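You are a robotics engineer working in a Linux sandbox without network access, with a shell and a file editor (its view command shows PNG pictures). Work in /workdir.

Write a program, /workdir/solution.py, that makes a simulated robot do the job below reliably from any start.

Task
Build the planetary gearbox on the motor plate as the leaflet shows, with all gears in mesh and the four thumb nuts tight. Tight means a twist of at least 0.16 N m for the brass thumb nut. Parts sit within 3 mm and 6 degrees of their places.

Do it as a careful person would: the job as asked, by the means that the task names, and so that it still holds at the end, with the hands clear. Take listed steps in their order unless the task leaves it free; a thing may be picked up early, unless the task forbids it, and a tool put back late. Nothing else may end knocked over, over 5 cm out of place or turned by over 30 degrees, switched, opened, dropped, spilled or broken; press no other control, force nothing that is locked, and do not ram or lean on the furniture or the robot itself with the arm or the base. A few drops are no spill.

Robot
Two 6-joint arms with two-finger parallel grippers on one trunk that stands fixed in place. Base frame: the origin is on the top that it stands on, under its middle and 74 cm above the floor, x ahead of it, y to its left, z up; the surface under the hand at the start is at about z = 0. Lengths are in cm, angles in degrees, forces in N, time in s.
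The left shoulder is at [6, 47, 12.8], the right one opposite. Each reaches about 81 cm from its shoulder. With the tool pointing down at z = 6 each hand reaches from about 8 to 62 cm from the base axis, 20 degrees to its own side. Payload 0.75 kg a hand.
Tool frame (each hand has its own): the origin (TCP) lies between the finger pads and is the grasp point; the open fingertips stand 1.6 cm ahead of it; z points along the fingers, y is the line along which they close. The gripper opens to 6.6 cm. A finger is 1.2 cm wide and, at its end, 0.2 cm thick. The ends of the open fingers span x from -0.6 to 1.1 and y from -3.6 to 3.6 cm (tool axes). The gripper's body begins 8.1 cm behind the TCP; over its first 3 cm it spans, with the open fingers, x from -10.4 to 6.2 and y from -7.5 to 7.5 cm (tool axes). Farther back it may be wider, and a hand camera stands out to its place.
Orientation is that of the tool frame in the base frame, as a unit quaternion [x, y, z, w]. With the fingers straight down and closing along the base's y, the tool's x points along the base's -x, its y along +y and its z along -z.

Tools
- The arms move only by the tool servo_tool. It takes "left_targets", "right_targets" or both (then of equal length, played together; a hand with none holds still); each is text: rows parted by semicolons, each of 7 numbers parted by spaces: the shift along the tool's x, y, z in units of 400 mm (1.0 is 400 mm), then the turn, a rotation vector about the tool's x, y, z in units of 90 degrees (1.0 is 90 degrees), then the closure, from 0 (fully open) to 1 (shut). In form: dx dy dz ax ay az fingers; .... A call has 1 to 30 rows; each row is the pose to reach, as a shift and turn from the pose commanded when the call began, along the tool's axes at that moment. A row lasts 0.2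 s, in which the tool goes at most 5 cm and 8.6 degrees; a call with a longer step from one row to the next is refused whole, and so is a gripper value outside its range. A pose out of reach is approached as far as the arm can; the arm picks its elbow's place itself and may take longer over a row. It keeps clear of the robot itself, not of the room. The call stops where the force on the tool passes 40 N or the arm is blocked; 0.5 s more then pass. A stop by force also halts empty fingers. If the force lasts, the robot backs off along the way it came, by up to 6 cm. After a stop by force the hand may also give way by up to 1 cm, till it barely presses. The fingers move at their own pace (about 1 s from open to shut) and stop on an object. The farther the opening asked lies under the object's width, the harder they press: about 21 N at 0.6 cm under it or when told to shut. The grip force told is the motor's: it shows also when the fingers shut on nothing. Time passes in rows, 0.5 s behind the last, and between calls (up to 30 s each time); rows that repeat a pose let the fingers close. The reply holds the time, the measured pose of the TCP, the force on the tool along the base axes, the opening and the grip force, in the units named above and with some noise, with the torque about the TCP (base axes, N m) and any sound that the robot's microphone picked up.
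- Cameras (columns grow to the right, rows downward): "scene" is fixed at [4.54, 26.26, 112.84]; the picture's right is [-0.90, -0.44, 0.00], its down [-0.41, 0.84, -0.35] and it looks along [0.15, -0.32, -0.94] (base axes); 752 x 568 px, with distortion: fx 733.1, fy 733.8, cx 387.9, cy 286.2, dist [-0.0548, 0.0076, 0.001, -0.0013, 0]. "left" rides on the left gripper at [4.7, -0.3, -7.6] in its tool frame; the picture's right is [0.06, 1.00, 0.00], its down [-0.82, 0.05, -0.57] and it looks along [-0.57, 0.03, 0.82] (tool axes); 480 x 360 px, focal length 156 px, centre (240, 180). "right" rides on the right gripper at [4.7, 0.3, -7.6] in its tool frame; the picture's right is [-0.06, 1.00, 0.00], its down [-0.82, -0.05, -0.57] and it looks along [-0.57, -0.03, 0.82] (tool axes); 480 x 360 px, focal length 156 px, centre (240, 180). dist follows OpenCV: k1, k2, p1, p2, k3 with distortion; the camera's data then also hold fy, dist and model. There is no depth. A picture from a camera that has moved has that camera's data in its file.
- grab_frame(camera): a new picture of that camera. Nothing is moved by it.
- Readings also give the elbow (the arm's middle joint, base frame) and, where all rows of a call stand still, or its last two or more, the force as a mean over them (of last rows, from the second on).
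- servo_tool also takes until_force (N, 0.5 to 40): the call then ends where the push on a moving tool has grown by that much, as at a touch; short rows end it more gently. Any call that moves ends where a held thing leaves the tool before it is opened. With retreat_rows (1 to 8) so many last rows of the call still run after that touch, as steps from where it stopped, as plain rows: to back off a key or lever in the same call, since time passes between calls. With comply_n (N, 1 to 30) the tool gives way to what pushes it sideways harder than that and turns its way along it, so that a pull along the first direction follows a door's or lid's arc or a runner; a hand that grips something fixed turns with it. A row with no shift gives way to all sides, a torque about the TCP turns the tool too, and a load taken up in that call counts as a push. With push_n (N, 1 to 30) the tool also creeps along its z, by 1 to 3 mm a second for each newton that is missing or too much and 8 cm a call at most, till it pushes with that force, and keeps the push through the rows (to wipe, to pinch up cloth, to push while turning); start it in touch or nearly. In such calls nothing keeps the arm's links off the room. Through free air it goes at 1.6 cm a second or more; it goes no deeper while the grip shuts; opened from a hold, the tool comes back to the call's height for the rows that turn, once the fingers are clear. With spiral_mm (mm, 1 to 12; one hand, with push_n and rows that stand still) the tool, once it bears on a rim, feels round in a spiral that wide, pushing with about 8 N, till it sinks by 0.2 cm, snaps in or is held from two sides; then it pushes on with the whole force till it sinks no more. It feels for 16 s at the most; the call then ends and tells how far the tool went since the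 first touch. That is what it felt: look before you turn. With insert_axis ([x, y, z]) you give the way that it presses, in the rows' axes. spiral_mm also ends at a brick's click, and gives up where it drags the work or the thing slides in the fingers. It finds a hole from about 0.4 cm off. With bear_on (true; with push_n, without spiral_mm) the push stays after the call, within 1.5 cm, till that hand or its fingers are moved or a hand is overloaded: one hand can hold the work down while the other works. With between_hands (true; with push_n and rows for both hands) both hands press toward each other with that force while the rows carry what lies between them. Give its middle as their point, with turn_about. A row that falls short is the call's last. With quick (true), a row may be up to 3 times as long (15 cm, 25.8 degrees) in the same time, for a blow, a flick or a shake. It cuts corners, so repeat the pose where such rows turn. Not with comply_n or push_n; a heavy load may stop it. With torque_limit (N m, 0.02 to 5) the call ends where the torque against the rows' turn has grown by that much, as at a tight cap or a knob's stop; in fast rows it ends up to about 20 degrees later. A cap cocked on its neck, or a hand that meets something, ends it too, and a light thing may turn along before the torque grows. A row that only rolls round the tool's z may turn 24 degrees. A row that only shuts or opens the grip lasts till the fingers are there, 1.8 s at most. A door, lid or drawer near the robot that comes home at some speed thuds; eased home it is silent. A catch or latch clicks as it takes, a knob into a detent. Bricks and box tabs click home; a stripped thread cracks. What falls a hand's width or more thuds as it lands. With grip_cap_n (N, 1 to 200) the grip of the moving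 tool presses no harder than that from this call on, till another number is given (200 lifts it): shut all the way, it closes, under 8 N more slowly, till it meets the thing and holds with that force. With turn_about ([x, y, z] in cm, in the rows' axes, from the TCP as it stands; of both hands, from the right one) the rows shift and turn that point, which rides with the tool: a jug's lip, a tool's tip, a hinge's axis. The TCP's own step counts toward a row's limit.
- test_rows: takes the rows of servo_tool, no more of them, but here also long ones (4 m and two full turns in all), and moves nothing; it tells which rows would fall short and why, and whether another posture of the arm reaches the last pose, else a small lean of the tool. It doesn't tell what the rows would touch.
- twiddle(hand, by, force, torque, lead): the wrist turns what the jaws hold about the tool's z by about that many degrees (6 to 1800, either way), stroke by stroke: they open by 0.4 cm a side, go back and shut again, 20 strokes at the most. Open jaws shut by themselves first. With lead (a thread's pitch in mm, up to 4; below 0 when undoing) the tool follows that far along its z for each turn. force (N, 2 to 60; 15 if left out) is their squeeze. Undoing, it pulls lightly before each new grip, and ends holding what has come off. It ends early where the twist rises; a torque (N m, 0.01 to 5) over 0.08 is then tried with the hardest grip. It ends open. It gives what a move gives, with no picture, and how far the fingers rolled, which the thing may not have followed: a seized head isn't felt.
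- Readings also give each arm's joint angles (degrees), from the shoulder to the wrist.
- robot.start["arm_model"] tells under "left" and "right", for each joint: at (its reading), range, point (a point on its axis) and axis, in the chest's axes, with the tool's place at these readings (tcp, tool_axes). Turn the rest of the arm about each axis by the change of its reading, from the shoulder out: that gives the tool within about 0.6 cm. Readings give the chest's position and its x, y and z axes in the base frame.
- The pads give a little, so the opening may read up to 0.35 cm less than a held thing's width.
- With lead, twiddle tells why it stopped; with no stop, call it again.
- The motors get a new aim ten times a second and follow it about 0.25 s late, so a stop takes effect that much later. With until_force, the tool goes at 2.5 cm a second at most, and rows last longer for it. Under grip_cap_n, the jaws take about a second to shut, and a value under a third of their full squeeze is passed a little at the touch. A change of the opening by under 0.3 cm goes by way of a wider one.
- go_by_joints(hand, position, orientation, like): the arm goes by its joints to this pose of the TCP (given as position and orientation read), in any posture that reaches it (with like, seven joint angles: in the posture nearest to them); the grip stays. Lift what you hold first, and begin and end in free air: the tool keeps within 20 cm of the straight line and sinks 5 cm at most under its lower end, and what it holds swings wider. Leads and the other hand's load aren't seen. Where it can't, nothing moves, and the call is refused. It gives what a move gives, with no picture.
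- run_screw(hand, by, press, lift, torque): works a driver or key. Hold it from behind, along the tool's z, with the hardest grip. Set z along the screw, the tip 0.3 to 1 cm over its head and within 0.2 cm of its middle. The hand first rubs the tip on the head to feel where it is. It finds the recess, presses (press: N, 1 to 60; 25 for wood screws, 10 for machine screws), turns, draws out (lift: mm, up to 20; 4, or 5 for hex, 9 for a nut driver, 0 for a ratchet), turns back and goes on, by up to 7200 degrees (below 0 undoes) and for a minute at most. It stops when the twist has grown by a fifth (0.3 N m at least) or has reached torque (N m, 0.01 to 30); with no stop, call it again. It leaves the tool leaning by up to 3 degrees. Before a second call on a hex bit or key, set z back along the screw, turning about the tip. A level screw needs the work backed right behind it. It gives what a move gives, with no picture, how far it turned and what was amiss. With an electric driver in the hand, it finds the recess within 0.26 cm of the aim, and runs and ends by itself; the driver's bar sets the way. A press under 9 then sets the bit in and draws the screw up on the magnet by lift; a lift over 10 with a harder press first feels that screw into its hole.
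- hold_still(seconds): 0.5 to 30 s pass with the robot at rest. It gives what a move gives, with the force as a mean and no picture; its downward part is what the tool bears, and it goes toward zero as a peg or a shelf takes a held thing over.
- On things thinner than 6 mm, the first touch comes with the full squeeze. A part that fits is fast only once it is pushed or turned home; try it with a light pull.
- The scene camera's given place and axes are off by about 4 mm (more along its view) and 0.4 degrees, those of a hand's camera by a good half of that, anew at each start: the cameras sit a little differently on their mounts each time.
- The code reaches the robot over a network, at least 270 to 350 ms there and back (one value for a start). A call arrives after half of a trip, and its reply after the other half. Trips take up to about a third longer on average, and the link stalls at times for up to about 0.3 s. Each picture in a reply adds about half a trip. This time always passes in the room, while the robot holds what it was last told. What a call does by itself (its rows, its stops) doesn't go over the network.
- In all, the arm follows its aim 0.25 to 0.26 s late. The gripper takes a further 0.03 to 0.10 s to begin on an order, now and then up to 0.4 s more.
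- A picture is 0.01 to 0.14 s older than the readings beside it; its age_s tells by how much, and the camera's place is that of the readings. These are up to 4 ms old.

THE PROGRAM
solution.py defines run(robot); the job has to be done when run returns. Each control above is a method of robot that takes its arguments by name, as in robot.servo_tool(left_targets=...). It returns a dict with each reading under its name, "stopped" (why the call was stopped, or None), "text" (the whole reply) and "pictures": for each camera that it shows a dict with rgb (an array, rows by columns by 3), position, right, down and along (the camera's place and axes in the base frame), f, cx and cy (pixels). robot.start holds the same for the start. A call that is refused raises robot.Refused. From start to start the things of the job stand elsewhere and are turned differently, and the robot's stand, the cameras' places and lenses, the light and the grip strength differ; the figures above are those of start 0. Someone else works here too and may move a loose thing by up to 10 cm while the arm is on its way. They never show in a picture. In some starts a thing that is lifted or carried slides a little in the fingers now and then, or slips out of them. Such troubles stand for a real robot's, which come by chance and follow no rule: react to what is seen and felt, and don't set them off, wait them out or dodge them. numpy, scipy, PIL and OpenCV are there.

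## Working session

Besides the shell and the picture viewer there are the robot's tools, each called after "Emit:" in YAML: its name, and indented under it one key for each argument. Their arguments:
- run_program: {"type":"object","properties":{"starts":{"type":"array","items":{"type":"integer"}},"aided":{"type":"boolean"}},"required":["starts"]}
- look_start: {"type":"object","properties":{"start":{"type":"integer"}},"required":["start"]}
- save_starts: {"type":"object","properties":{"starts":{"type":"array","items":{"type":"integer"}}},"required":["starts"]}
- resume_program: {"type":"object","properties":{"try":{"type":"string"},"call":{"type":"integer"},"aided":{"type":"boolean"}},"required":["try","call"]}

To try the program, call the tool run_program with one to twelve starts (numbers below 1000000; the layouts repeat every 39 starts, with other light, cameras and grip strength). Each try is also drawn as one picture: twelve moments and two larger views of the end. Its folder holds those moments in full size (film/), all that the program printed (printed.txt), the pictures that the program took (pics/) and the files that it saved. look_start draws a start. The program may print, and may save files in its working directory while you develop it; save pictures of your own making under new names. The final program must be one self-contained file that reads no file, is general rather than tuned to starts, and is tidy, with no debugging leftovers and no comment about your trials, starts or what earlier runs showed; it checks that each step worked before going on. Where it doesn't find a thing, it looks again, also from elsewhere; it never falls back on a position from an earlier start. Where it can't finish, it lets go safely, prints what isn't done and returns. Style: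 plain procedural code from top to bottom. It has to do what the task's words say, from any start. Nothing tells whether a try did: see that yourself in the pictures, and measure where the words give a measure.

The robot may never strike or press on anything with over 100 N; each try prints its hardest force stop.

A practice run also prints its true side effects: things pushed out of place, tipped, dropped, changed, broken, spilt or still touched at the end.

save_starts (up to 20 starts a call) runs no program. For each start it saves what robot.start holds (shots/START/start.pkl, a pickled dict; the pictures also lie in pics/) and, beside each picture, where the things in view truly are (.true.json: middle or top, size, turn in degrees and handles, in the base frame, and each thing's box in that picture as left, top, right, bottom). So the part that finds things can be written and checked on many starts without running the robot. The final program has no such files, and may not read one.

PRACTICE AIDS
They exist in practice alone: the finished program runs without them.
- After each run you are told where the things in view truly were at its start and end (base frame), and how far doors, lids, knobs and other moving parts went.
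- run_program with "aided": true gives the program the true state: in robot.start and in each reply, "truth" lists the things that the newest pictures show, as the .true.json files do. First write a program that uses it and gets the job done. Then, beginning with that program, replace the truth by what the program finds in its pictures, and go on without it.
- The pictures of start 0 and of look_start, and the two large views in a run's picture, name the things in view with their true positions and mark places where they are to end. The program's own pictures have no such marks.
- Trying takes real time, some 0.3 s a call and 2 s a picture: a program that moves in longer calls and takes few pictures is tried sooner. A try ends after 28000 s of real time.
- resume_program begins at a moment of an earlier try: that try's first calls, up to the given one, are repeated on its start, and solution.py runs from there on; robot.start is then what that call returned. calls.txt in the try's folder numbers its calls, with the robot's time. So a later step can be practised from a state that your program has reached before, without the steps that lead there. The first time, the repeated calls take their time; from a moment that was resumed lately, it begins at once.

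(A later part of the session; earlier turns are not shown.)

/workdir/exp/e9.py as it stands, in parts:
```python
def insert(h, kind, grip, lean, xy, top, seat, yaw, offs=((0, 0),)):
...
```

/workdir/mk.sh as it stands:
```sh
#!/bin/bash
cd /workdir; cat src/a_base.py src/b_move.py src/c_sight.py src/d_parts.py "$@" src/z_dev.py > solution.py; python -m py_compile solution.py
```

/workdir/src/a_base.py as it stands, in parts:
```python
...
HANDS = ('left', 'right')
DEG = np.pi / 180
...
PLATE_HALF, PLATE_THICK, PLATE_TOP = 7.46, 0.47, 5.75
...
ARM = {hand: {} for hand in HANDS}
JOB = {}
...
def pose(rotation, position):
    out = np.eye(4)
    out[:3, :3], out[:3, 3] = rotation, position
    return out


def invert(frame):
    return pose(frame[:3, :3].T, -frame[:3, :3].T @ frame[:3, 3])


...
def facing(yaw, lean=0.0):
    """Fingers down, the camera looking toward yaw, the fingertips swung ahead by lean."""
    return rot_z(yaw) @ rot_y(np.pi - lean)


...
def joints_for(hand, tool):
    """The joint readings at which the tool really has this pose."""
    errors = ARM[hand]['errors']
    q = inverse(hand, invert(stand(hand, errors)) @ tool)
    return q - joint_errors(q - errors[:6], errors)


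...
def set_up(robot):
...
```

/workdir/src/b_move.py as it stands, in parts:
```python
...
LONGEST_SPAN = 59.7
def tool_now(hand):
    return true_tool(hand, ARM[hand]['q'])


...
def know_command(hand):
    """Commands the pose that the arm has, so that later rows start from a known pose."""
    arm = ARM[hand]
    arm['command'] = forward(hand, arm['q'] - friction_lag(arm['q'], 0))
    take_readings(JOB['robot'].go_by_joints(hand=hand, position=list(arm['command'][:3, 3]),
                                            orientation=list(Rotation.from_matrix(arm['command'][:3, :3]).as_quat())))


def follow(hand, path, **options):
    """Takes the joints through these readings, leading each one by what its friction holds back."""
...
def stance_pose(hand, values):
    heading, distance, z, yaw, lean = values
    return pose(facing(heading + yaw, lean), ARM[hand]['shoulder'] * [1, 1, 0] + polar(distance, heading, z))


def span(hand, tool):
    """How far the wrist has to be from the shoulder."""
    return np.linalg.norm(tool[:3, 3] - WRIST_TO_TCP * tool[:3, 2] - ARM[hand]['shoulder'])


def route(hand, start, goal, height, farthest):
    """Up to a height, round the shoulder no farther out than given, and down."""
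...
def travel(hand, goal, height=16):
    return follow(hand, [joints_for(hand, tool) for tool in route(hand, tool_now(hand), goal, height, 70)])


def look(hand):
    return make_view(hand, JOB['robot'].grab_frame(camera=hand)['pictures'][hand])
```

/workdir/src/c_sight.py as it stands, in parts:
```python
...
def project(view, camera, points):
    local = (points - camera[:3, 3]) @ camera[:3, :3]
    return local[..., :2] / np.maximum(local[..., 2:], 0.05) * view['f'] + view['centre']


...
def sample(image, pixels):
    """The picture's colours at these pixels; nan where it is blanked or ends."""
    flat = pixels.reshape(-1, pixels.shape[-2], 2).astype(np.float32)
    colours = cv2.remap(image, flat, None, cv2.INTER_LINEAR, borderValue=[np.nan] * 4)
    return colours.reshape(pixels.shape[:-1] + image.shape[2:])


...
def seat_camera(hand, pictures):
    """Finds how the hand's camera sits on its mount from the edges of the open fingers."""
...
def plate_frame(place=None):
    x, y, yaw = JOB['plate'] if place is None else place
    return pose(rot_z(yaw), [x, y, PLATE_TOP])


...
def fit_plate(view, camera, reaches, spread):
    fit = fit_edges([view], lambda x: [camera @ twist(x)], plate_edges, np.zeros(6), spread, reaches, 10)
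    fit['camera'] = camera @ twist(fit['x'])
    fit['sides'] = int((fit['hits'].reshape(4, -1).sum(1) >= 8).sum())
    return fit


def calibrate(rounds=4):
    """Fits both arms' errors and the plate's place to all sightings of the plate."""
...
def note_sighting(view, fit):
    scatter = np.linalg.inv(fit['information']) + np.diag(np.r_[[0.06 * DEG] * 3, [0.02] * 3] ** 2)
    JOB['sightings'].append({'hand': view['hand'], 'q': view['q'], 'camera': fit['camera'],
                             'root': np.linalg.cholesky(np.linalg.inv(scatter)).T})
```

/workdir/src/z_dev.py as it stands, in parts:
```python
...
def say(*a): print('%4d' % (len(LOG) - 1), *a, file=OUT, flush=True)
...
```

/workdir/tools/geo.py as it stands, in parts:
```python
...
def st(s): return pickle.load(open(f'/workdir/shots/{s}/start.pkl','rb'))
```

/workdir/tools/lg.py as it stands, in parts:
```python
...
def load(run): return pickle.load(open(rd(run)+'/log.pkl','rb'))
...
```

```bash
cd /workdir; cat runs/016*/trace.txt | cut -c1-300
```

```text
   1 in hand [-0.62 -0.98 -0.    0.01 -0.02  0.01] 0.9 w 2.05
   2     miss [ 0.54  0.39 -0.  ]
   3     miss [ 0.83 -0.17 -0.  ]
   4     miss [-0.08  0.23 -0.  ]
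   4 start 0.25 [-0.  0.  0.] [ 0.01 -0.02  6.27]
   5   worked 0.4 [ 0.05 -0.06 -0.5 ] [-1.0, -2.7, 0.5]
   5    ([30.9, -2.6, 11.6], 85.0, 1, [11.0, 12.2])
   7     miss [-0.18  0.54 -0.  ]
   8     miss [-0.12  0.53 -0.  ]
   9     miss [ 0.33  0.84 -0.  ]
  10     miss [ 0.2   0.39 -0.  ]
  11     miss [ 0.21  0.29 -0.  ]
  11 start 0.25 [ 0.01 -0.07  0.  ] [-0.01 -0.1   6.28]
  12   worked 0.4 [ 0.02 -0.05 -0.54] [-0.7, -1.5, 0.2]
  12    ([30.9, -2.6, 11.6], 85.0, 1, [11.0, 12.1])
  14     miss [ 0.1   1.06 -0.  ]
  15     miss [ 0.6   0.66 -0.  ]
  16     miss [ 0.48  0.51 -0.  ]
  17     miss [ 0.48  0.41 -0.  ]
  18     miss [ 0.28  0.21 -0.  ]
  18 start 0.25 [0.04 0.06 0.  ] [0.01 0.03 6.19]
  19   worked 0.4 [ 0.02 -0.03 -0.48] [-3.5, -6.4, 0.0]
  19    ([30.9, -2.6, 11.6], 85.0, 1, [11.0, 12.2])
  21     miss [-0.09  0.42 -0.  ]
  22     miss [ 0.12 -0.11 -0.  ]
  22 start 0.25 [-0.14 -0.02  0.  ] [-0.15 -0.01  6.3 ]
  23   worked 0.4 [-0.   -0.12 -0.4 ] [-1.8, -3.4, -0.7]
  23    ([30.8, -2.7, 11.7], 85.0, 1, [11.1, 12.3])
  25     miss [ 0.06  0.47 -0.  ]
  26     miss [ 0.04 -0.48 -0.  ]
  27     miss [ 0.04 -0.38 -0.  ]
  27 start 0.25 [ 0.12 -0.08  0.  ] [ 0.11 -0.04  6.12]
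  28   worked 0.4 [ 0.05 -0.04 -0.51] [-1.3, -3.2, -0.7]
  28    ([30.9, -2.6, 11.6], 86.0, 1, [11.0, 12.2])
  30 in hand [-0.48 -0.15  0.   -0.01 -0.01  0.  ] 0.9 w 2.05
  31     miss [ 0.45  0.78 -0.  ]
  32     miss [ 0.57 -0.18 -0.  ]
  33     miss [ 0.57 -0.08 -0.  ]
  34     miss [ 0.57 -0.08 -0.  ]
  35     miss [-0.47  0.2  -0.  ]
  36     miss [-0.47  0.1  -0.  ]
  37 start 0 [-0.  0.  0.] [ 0.06 -0.01  6.26]
  38   worked 0.4 [ 0.02 -0.06 -0.43] [-1.7, -3.4, -0.8]
  38    ([30.9, -2.6, 11.7], 86.0, 1, [11.1, 12.2])
  40     miss [-0.89  0.29 -0.  ]
  41     miss [-0.55  0.61 -0.  ]
  42     miss [-0.37  0.85 -0.  ]
  43     miss [-0.15  0.61 -0.  ]
  44     miss [-0.48 -0.14 -0.  ]
  45     miss [-0.38 -0.24 -0.  ]
  46 start 0 [-0.03 -0.06  0.  ] [-0.01 -0.02  6.37]
  47   worked 0.4 [-0.05 -0.12 -0.11] [-0.9, -1.9, 2.7]
  48   worked 0.7 [ 0.02 -0.05 -0.73] [-2.2, -3.9, 0.3]
  48    ([30.9, -2.6, 11.4], 86.0, 1, [10.8, 11.9])
  50     miss [ 0.61  0.62 -0.  ]
  51     miss [ 0.6   0.03 -0.  ]
  52     miss [ 0.6   0.03 -0.  ]
  53     miss [ 0.7   0.23 -0.  ]
  54     miss [-0.23 -0.02 -0.  ]
  54 start 0 [0.07 0.02 0.  ] [0.09 0.03 6.31]
  55   worked 0.4 [ 0.07 -0.   -0.09] [0.2, -0.3, 6.4]
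  56   worked 0.7 [ 0.05 -0.04 -0.62] [-1.9, -4.4, 1.8]
  56    ([30.9, -2.6, 11.5], 87.0, 3, [10.9, 12.1])
  58     miss [ 0.67  0.21 -0.  ]
  59     miss [ 0.58 -0.12 -0.  ]
  60     miss [ 0.58 -0.12 -0.  ]
  61     miss [ 0.48 -0.22 -0.  ]
  62     miss [ 0.48 -0.22 -0.  ]
  63     miss [-0.42  0.28 -0.  ]
  64 start 0 [-0.13  0.05  0.  ] [-0.09  0.04  6.3 ]
  65   worked 0.4 [-0.01 -0.08 -0.32] [0.0, -0.9, 1.2]
  65    ([30.8, -2.6, 11.8], 87.0, 3, [11.2, 12.4])
  67     miss [ 1.31  0.34 -0.  ]
  68     miss [ 1.21 -0.59 -0.  ]
  69     miss [ 0.28  0.1  -0.  ]
  69 start 0 [ 0.06 -0.13  0.  ] [ 0.03 -0.14  6.15]
  70   worked 0.4 [ 0.01 -0.11 -0.39] [-2.6, -3.1, -0.8]
  70    ([30.9, -2.7, 11.7], 87.0, 3, [11.1, 12.3])
  72 in hand [ 0.01  0.38 -0.    0.01  0.01  0.01] 0.88 w 2.05
  73     miss [-0.66  0.68 -0.  ]
  74     miss [-0.29  0.51 -0.  ]
  75     miss [-0.29  0.51 -0.  ]
  76     miss [-0.29  0.41 -0.  ]
  77     miss [ 0.31 -0.76 -0.  ]
  78     miss [ 0.73 -0.31 -0.  ]
  79 start 0.4 [0. 0. 0.] [-0.07  0.02  6.25]
  80   worked 0.4 [ 0.08 -0.03 -0.44] [-0.6, -1.1, 0.8]
  80    ([30.9, -2.6, 11.7], 88.0, 3, [11.0, 12.3])
  82     miss [-0.79  0.35 -0.  ]
  83     miss [-0.03  0.91 -0.  ]
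  84     miss [-0.16  0.4  -0.  ]
  85     miss [-0.06  0.2  -0.  ]
  85 start 0.4 [-0.06 -0.04  0.  ] [-0.05 -0.06  6.25]
  86   worked 0.4 [ 0.02 -0.12 -0.46] [-0.7, -2.4, -1.3]
  86    ([30.8, -2.7, 11.6], 87.0, 3, [11.0, 12.3])
  88     miss [ 0.26 -0.1  -0.  ]
  88 start 0.4 [ 0.07 -0.01  0.  ] [ 0.04 -0.    6.35]
  89   worked 0.4 [ 0.03 -0.04 -0.52] [-1.1, -3.3, -0.7]
  89    ([30.9, -2.6, 11.6], 88.0, 3, [10.9, 12.2])
  91     miss [ 0.89 -0.29 -0.  ]
  92     miss [ 1.13  0.02 -0.  ]
  93     miss [ 0.22  0.46 -0.  ]
  94     miss [-0.98 -0.82 -0.  ]
  95     miss [-0.1   0.59 -0.  ]
  96     miss [-0.54 -0.41 -0.  ]
  97 start 0.4 [-0.08  0.11  0.  ] [-0.09  0.11  6.42]
  98   worked 0.4 [ 0.05 -0.02 -0.46] [-0.8, -1.9, 0.4]
  98    ([30.9, -2.6, 11.6], 87.0, 3, [11.0, 12.3])
 100     miss [ 0.08  0.49 -0.  ]
 101     miss [-0.81 -0.19 -0.  ]
 102     miss [-0.39  0.26 -0.  ]
 103     miss [-0.34  0.24 -0.  ]
 104     miss [-0.24  0.24 -0.  ]
 104 start 0.4 [-0.02 -0.14  0.  ] [ 0.01 -0.16  6.26]
 105   worked 0.4 [ 0.06 -0.04 -0.4 ] [0.9, 1.5, 0.2]
 105    ([30.9, -2.6, 11.7], 88.0, 2, [11.1, 12.3])
```

```bash
cd /workdir; stat -c '%y %n' exp/e8.py runs/013_start*/{trace.txt,calls.txt,solution.py} exp/e7.py runs/012*/{trace.txt,solution.py} runs/007*/calls.txt runs/007*/solution.py; tail -1 runs/007*/calls.txt; nproc; ps aux --sort=-%cpu | head -5 | cut -c1-200
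```

```text
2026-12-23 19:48:09.345990647 +0000 exp/e8.py
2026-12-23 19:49:44.489986375 +0000 runs/013_start2/trace.txt
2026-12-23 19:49:46.888398952 +0000 runs/013_start7/trace.txt
1970-01-01 00:00:00.000000000 +0000 runs/013_start2/calls.txt
1970-01-01 00:00:00.000000000 +0000 runs/013_start7/calls.txt
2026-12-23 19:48:22.425357839 +0000 runs/013_start2/solution.py
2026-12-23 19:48:23.677504015 +0000 runs/013_start7/solution.py
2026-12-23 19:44:04.614001638 +0000 exp/e7.py
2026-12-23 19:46:34.237562354 +0000 runs/012_start2/trace.txt
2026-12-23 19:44:16.067621907 +0000 runs/012_start2/solution.py
1970-01-01 00:00:00.000000000 +0000 runs/007_start14/calls.txt
1970-01-01 00:00:00.000000000 +0000 runs/007_start16/calls.txt
1970-01-01 00:00:00.000000000 +0000 runs/007_start2/calls.txt
1970-01-01 00:00:00.000000000 +0000 runs/007_start38/calls.txt
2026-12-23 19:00:51.551784761 +0000 runs/007_start14/solution.py
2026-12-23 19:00:50.119382333 +0000 runs/007_start16/solution.py
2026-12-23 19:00:50.958121629 +0000 runs/007_start2/solution.py
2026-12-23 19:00:50.770172786 +0000 runs/007_start38/solution.py
2
USER       PID %CPU %MEM    VSZ   RSS TTY      STAT START   TIME COMMAND
root         1  0.4  0.3  65288 13076 ?        S<Ll 18:43   0:20 /process_api --firecracker-init --addr 0.0.0.0:2024 --max-ws-buffer-size 32768 --block-local-connections --log-vsock-port 5002 --contro
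root       676  0.3  0.0      0     0 ?        I    18:43   0:17 [kdamond.0]
root      1522  0.0  0.0      0     0 ?        I    19:00   0:00 [kworker/1:1-cgroup_pidlist_destroy]tail: option used in invalid context -- 1
```

```bash
cd /workdir; cat tools/geo.py tools/mont.py tools/plates.py; ls shots/0 shots/0/pics; head -c 900 shots/0/pics/*scene.true.json; rm -f view/a.png; python - <<'EOF'
import cv2,numpy as np,glob
ims=[cv2.resize(cv2.imread(glob.glob(f'shots/{s}/pics/*scene.png')[0]),(501,379),interpolation=cv2.INTER_AREA) for s in (1,5,9,14,16,22,27,33,38)]
cv2.imwrite('view/a.png',np.vstack([np.hstack(ims[i:i+3]) for i in (0,3,6)]))
EOF
```

```text
import numpy as np,cv2,pickle,json
def ray(p,uv):
    uv=np.array(uv,float).reshape(-1,1,2)
    K=np.array([[p['f'],0,p['cx']],[0,p.get('fy',p['f']),p['cy']],[0,0,1]])
    n=cv2.undistortPoints(uv,K,np.array(p.get('dist',np.zeros(5)),float)).reshape(-1,2)
    return n[:,:1]*np.array(p['right'])+n[:,1:]*np.array(p['down'])+np.array(p['along'])
def onz(p,uv,z):
    d=ray(p,uv);o=np.array(p['position']);return o+d*((z-o[2])/d[:,2:])
def proj(p,X):
    X=np.array(X,float).reshape(-1,3)-np.array(p['position'])
    c=np.stack([X@np.array(p[k]) for k in('right','down','along')],1)
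    K=np.array([[p['f'],0,p['cx']],[0,p.get('fy',p['f']),p['cy']],[0,0,1]])
    return cv2.projectPoints(c,np.zeros(3),np.zeros(3),K,np.array(p.get('dist',np.zeros(5)),float))[0].reshape(-1,2)
def ortho(p,z=0,ppc=8,x=(-10,80),y=(-70,80)):
    xs=x[1]-np.arange(int((x[1]-x[0])*ppc))/ppc;ys=y[1]-np.arange(int((y[1]-y[0])*ppc))/ppc
    X,Y=np.meshgrid(xs,ys,indexing='ij')
    uv=proj(p,np.stack([X,Y,X*0+z],-1)).reshape(X.shape+(2,)).astype(np.float32)
    return cv2.remap(p['rgb'],uv[...,0],uv[...,1],cv2.INTER_CUBIC)
def st(s): return pickle.load(open(f'/workdir/shots/{s}/start.pkl','rb'))
import sys,cv2,numpy as np
def mont(files,out,cols,scale=1.0,labels=None):
    ims=[cv2.imread(f) if isinstance(f,str) else f for f in files]
    ims=[cv2.resize(i,None,fx=scale,fy=scale,interpolation=cv2.INTER_CUBIC if scale>1 else cv2.INTER_AREA) for i in ims]
    h=max(i.shape[0] for i in ims);w=max(i.shape[1] for i in ims)
    rows=(len(ims)+cols-1)//cols
    M=np.zeros((rows*h,cols*w,3),np.uint8)
    for k,i in enumerate(ims):
        i=i.copy()
        if labels: cv2.putText(i,str(labels[k]),(4,14),0,0.5,(0,255,255),1)
        M[k//cols*h:k//cols*h+i.shape[0],k%cols*w:k%cols*w+i.shape[1]]=i
    cv2.imwrite(out,M)
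if __name__=='__main__':
    out,cols,scale=sys.argv[1],int(sys.argv[2]),float(sys.argv[3])
    mont(sys.argv[4:],out,cols,scale,[f[-30:] for f in sys.argv[4:]])
import sys;sys.path.insert(0,'tools')
from geo import *;from mont import mont
res={};out=[]
for s in range(40):
    p=st(s)['pictures']['scene']
    ppc=4
    o=ortho(p,4.3,ppc,(10,60),(-45,45)).astype(np.float32)+4
    l=np.log(o)
    br=l[...,2]-l[...,0]; lum=l.mean(-1)
    wood=np.median(br); wl=np.median(lum)
    plate=((br>wood+.22)&(lum<wl-.25)&(lum>wl-1.5)&(l[...,1]-l[...,0]<.25)).astype(np.float32)
    woodm=(br<wood+.2).astype(np.float32)
    n=15*ppc
    a=cv2.boxFilter(plate,-1,(n,n));b=cv2.boxFilter(woodm,-1,(n+12,n+12),normalize=False)-cv2.boxFilter(woodm,-1,(n,n),normalize=False)
    sc=a+.5*b/((n+12)**2-n*n)-cv2.boxFilter(woodm,-1,(n,n))
    i,j=np.unravel_index(sc.argmax(),sc.shape)
    c=(60-i/ppc,45-j/ppc);res[s]=c
    print(s,c,round(float(sc.max()),2),'L %.1f R %.1f'%(np.hypot(c[0]-6,c[1]-47),np.hypot(c[0]-6,c[1]+47)))
    im=np.ascontiguousarray((o-4).astype(np.uint8)[...,::-1]);cv2.rectangle(im,(j-n//2,i-n//2),(j+n//2,i+n//2),(0,255,0));out.append(im)
mont(out,'view/a.png',5,1,list(range(40)))
pickle.dump(res,open('plates.pkl','wb'))
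shots/0:
pics
start.pkl

shots/0/pics:
000_left.json
000_left.png
000_left.true.json
000_right.json
000_right.png
000_right.true.json
000_scene.json
000_scene.png
000_scene.true.json
{"time_s": 0.0, "things": [{"name": "sun gear", "centre": [7.6, -20.9, 1.7], "size": [3.4, 3.4, 3.3], "yaw": -109.0, "tilt": 0, "foot_top_z": [0.0, 3.3], "box": [483, 270, 504, 292]}, {"name": "planet bearing", "centre": [49.7, -0.5, 0.6], "size": [2.2, 2.2, 1.1], "yaw": -67.0, "tilt": 0, "foot_top_z": [0.0, 1.1], "box": [200, 274, 215, 289]}, {"name": "planet gear", "centre": [16.9, 4.8, 1.2], "size": [4.9, 4.9, 2.3], "yaw": -68.0, "tilt": 0, "foot_top_z": [0.0, 2.3], "box": [357, 380, 389, 413]}, {"name": "pin spacer", "centre": [30.1, -26.7, 1.3], "size": [1.3, 1.3, 2.6], "yaw": -9.0, "tilt": 0, "foot_top_z": [0.0, 2.6], "box": [381, 191, 390, 204]}, {"name": "planet bearing", "centre": [44.4, -1.0, 0.6], "size": [2.2, 2.2, 1.1], "yaw": 26.0, "tilt": 0, "foot_top_z": [0.0, 1.1], "box": [230, 285, 242, 299]}, {"name": "planet gear", "centre": [40.8, 7.0, 1.2], "size": [4.9, 4.9, 2.3], 
```

View /workdir/view/a.png

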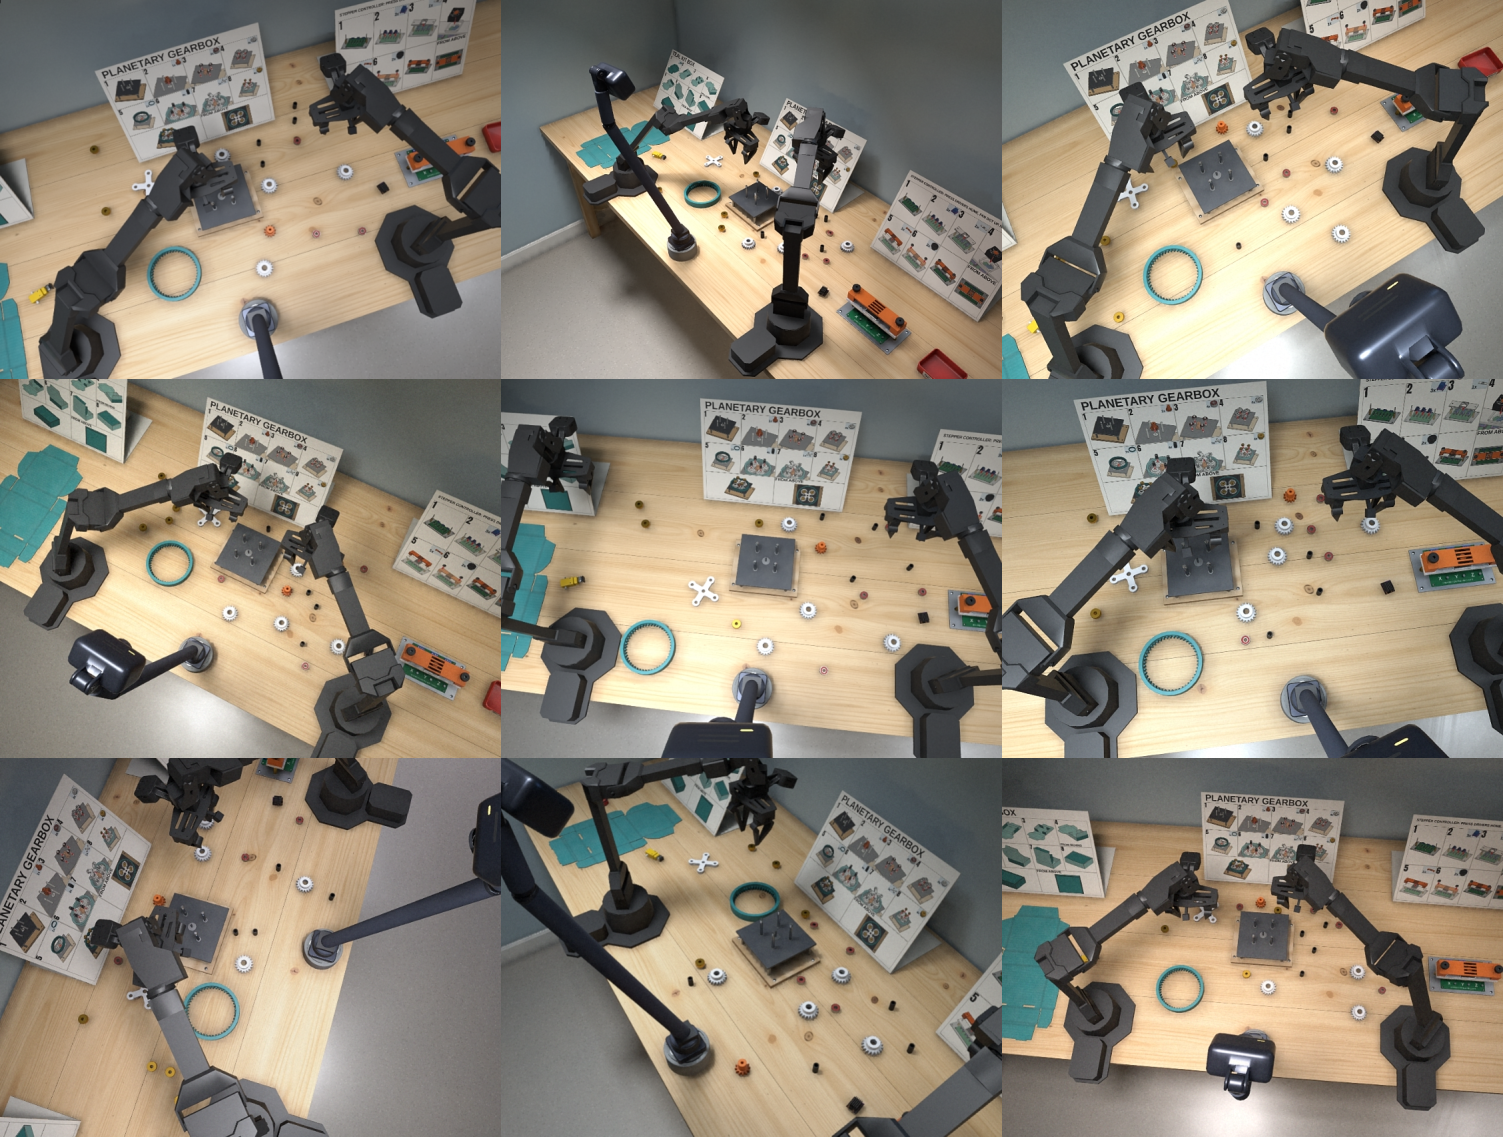

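```bash
cd /workdir; python - <<'EOF'
import pickle,numpy as np,sys
sys.path.insert(0,'tools')
from geo import *
P=pickle.load(open('plates.pkl','rb'))
for s in range(39):
    S=st(s);m=S['arm_model'];c=P[s]
    sh=[np.add(m[h]['point'][1],S['chest position']) for h in('left','right')]
    d=[np.hypot(*(np.array(c)-x[:2])) for x in sh]
    print(s,c,'L %.0f R %.0f'%tuple(d),sh[0].round(1),np.round(S['left_position']),np.round(S['right_position']),end=' | ' if s%2==0 else '\n')
EOF
```

```text
0 (np.float64(34.25), np.float64(-4.75)) L 59 R 51 [ 6.  47.  12.8] [29.  3. 26.] [ 31. -28.  26.] | 1 (np.float64(33.5), np.float64(-1.0)) L 55 R 54 [ 6.  47.  12.8] [29.  3. 26.] [ 36. -31.  26.]
2 (np.float64(34.75), np.float64(-1.5)) L 56 R 54 [ 6.  47.  12.8] [40. 47. 30.] [ 33. -36.  31.] | 3 (np.float64(27.75), np.float64(5.75)) L 47 R 57 [ 6.  47.  12.8] [34.  9. 26.] [ 34. -24.  26.]
4 (np.float64(29.0), np.float64(4.75)) L 48 R 57 [ 6.  47.  12.8] [33. 12. 26.] [ 31. -17.  26.] | 5 (np.float64(34.25), np.float64(1.5)) L 54 R 56 [ 6.  47.  12.8] [29.  3. 26.] [ 30. -29.  35.]
6 (np.float64(29.5), np.float64(3.75)) L 49 R 56 [ 6.  47.  12.8] [40. 47. 26.] [ 35. -29.  26.] | 7 (np.float64(33.75), np.float64(14.25)) L 43 R 67 [ 6.  47.  12.8] [31. 17. 26.] [ 27. -11.  29.]
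8 (np.float64(33.75), np.float64(4.5)) L 51 R 59 [ 6.  47.  12.8] [33. 12. 26.] [ 31. -17.  26.] | 9 (np.float64(35.75), np.float64(-0.75)) L 56 R 55 [ 6.  47.  12.8] [34. 10. 26.] [ 31. -17.  28.]
10 (np.float64(34.25), np.float64(-11.25)) L 65 R 46 [ 6.  47.  12.8] [40. 47. 26.] [ 32. -27.  26.] | 11 (np.float64(29.25), np.float64(9.5)) L 44 R 61 [ 6.  47.  12.8] [34.  7. 26.] [ 30. -19.  26.]
12 (np.float64(12.75), np.float64(-43.25)) L 91 R 8 [ 6.  47.  12.8] [34.  8. 26.] [ 28. -21.  31.] | 13 (np.float64(33.25), np.float64(0.5)) L 54 R 55 [ 6.  47.  12.8] [28.  7. 29.] [ 30. -18.  26.]
14 (np.float64(34.75), np.float64(0.0)) L 55 R 55 [ 6.  47.  12.8] [34.  9. 26.] [ 30. -18.  26.] | 15 (np.float64(33.5), np.float64(29.5)) L 33 R 81 [ 6.  47.  12.8] [24. 34. 39.] [ 30. -47.  32.]
16 (np.float64(33.75), np.float64(-0.75)) L 55 R 54 [ 6.  47.  12.8] [40. 47. 26.] [ 36. -32.  26.] | 17 (np.float64(34.5), np.float64(4.25)) L 51 R 59 [ 6.  47.  12.8] [31. 17. 26.] [34. -9. 26.]
18 (np.float64(29.5), np.float64(5.5)) L 48 R 58 [ 6.  47.  12.8] [30. 19. 29.] [34. -8. 26.] | 19 (np.float64(34.5), np.float64(3.75)) L 52 R 58 [ 6.  47.  12.8] [32. 15. 26.] [28. -7. 30.]
20 (np.float64(29.25), np.float64(-1.0)) L 53 R 52 [ 6.  47.  12.8] [40. 47. 26.] [ 32. -33.  26.] | 21 (np.float64(33.25), np.float64(10.25)) L 46 R 63 [ 6.  47.  12.8] [28. 21. 31.] [29. -4. 26.]
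22 (np.float64(34.5), np.float64(20.5)) L 39 R 73 [ 6.  47.  12.8] [30. 19. 26.] [ 33. -13.  26.] | 23 (np.float64(33.75), np.float64(19.5)) L 39 R 72 [ 6.  47.  12.8] [30. 19. 26.] [35. -7. 26.]
24 (np.float64(32.5), np.float64(0.5)) L 54 R 54 [ 6.  47.  12.8] [35.  7. 26.] [ 30. -19.  26.] | 25 (np.float64(34.75), np.float64(-5.25)) L 60 R 51 [ 6.  47.  12.8] [29.  4. 26.] [ 41. -39.  26.]
26 (np.float64(34.25), np.float64(-9.75)) L 63 R 47 [ 6.  47.  12.8] [40. 47. 26.] [ 32. -38.  26.] | 27 (np.float64(34.75), np.float64(5.0)) L 51 R 59 [ 6.  47.  12.8] [31. 17. 26.] [ 34. -11.  26.]
28 (np.float64(34.5), np.float64(-4.75)) L 59 R 51 [ 6.  47.  12.8] [30. 47. 32.] [ 27. -32.  36.] | 29 (np.float64(35.25), np.float64(-10.75)) L 65 R 47 [ 6.  47.  12.8] [40. 47. 28.] [ 37. -47.  28.]
30 (np.float64(34.25), np.float64(-0.5)) L 55 R 54 [ 6.  47.  12.8] [29.  4. 26.] [ 28. -22.  31.] | 31 (np.float64(29.25), np.float64(6.25)) L 47 R 58 [ 6.  47.  12.8] [33. 12. 26.] [ 33. -25.  26.]
32 (np.float64(29.25), np.float64(14.75)) L 40 R 66 [ 6.  47.  12.8] [31. 17. 26.] [28. -5. 26.] | 33 (np.float64(35.25), np.float64(15.5)) L 43 R 69 [ 6.  47.  12.8] [35. 29. 29.] [ 30. -47.  33.]
34 (np.float64(28.25), np.float64(10.25)) L 43 R 61 [ 6.  47.  12.8] [31. 28. 31.] [ 30. -47.  32.] | 35 (np.float64(33.5), np.float64(4.25)) L 51 R 58 [ 6.  47.  12.8] [29.  3. 26.] [ 34. -24.  26.]
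36 (np.float64(34.75), np.float64(5.75)) L 50 R 60 [ 6.  47.  12.8] [34.  8. 26.] [ 30. -19.  26.] | 37 (np.float64(34.75), np.float64(9.25)) L 47 R 63 [ 6.  47.  12.8] [28. 22. 31.] [ 34. -10.  26.]
38 (np.float64(35.5), np.float64(-0.75)) L 56 R 55 [ 6.  47.  12.8] [30. 18. 26.] [34. -9. 26.] | 
```

```bash
cd /workdir; cat > src/e_survey.py <<'EOF'

# ---------------------------------------------------------------- finding things by their colours

def ground(view, z):
    """For each pixel, where its ray comes down to the height z; nan for rays that stay high."""
    rows, columns = np.indices(view['rgb'].shape[:2])
    rays = np.dstack([(np.dstack([columns, rows]) - view['centre']) / view['f'], np.ones(rows.shape)]) @ view['camera'][:3, :3].T
    return view['camera'][:3, 3] + rays * (z - view['camera'][2, 3]) / np.where(rays[..., 2:] < -0.15, rays[..., 2:], np.nan)


def tones(view):
    """Each pixel's redness, yellowness and lightness, as logarithms relative to the table's wood."""
    logs = np.log(view['image'] + 4)
    tone = np.dstack([logs[..., 0] - logs[..., 1], logs[..., 1] - logs[..., 2], logs.mean(-1)])
    spot = ground(view, 0)
    table = tone[(abs(spot[..., 0] - 22) < 22) & (abs(spot[..., 1]) < 60) & np.isfinite(tone[..., 0])]
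    table = table[table[:, 2] > np.percentile(table[:, 2], 40)]
    warmth = table[:, 0] + table[:, 1]
    return tone - np.median(table[warmth > np.percentile(warmth, 30)], 0)


def from_above(view, image, xs, ys, z):
    """A picture redrawn on a level grid."""
    points = np.dstack([*np.meshgrid(xs, ys, indexing='ij'), np.full((len(xs), len(ys)), z)])
    return sample(image, project(view, view['camera'], points))


def spot_plate(view, near, reach):
    """Where round this place the picture best shows a grey square of the plate's size with wood round it."""
    xs, ys = (np.arange(-reach - 10, reach + 10, 0.25) + middle for middle in near[:2])
    tone = from_above(view, tones(view), xs, ys, PLATE_TOP)
    warmth = tone[..., 0] + tone[..., 1]
    grey, wood = np.float32((warmth < -0.22) & (tone[..., 2] < -0.2)), np.float32(abs(warmth) < 0.2)
    inner, outer = (60, 60), (72, 72)
    border = (cv2.blur(wood, outer) * 72 ** 2 - cv2.blur(wood, inner) * 60 ** 2) / (72 ** 2 - 60 ** 2)
    score = (cv2.blur(grey - wood, inner) + 0.5 * border)[40:-40, 40:-40]
    row, column = np.unravel_index(score.argmax(), score.shape)
    return np.array([xs[row + 40], ys[column + 40], 0]), score.max()
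EOF
cat > exp/e11.py <<'EOF'
WIDE = np.r_[[.08] * 3, [1.5] * 3]
def side(hand): return 1 if hand == 'left' else -1
def park(hand):
    goal = stance_pose(hand, [side(hand) * 5 * DEG, 22, 24, 0, 0])
    follow(hand, [joints_for(hand, tool) for tool in route(hand, tool_now(hand), goal, 24, 30)])
def within_reach(hand, values):
    values = np.array(values, float)
    while span(hand, stance_pose(hand, values)) > LONGEST_SPAN - 0.7: values[1] -= 0.2
    return stance_pose(hand, values)
def learn(hand):
    offset = JOB['plate'][:2] - ARM[hand]['shoulder'][:2]
    heading, distance = np.arctan2(offset[1], offset[0]), np.hypot(*offset)
    far = np.clip((distance - 56) / 16, 0, 1)
    for k, (back, z, yaw, lean) in enumerate(((4, 19, 0, 0), (2, 16, 70, 0), (2, 16, -70, 0), (6, 16, 0, 20), (16, 17, 0, -10))):
        travel(hand, within_reach(hand, [heading, distance - back - 20 * far * (k == 4), z, yaw * (1 - .55 * far) * DEG, (lean + 15 * far) * DEG]), 17)
        view = look(hand)
        place, score = spot_plate(view, JOB['plate'], 8)
        fit = fit_plate(view, invert(plate_frame(place)) @ view['camera'], (16, 12, 8, 4, 2, 2), WIDE)
        say(hand, 'plate', place, round(float(score), 2), fit['x'] * [57, 57, 57, 1, 1, 1], fit['sides'], round(fit['share'], 2))
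        if fit['sides'] >= 3 and fit['share'] > .6: note_sighting(view, fit); calibrate()
    say(hand, ARM[hand]['errors'][:6] / DEG, JOB['plate'])
def main(robot):
    set_up(robot)
    for hand in HANDS:
        say('seat', seat_camera(hand, [robot.start['pictures'][hand]]))
        know_command(hand)
    park('right')
    travel('left', pose(facing(-20 * DEG, -10 * DEG), [20, 14, 27]), 27)
    place, score = spot_plate(look('left'), [30, 5], 35); say('guess', place, score)
    JOB['plate'] = JOB['plate guess'] = place
    for hand in HANDS:
        learn(hand)
        for heading, distance in ((-85, 40), (-45, 38), (-5, 34), (30, 16), (-25, 14), (-80, 14)):
            travel(hand, stance_pose(hand, [side(hand) * heading * DEG, distance, 21, 0, -15 * DEG]), 21); look(hand)
        park(hand)
    say(JOB['plate'])
EOF
sed -i 's#src/d_parts.py#src/d_parts.py src/e_survey.py#' mk.sh; ./mk.sh exp/e11.py
```

```text
(no output)
```

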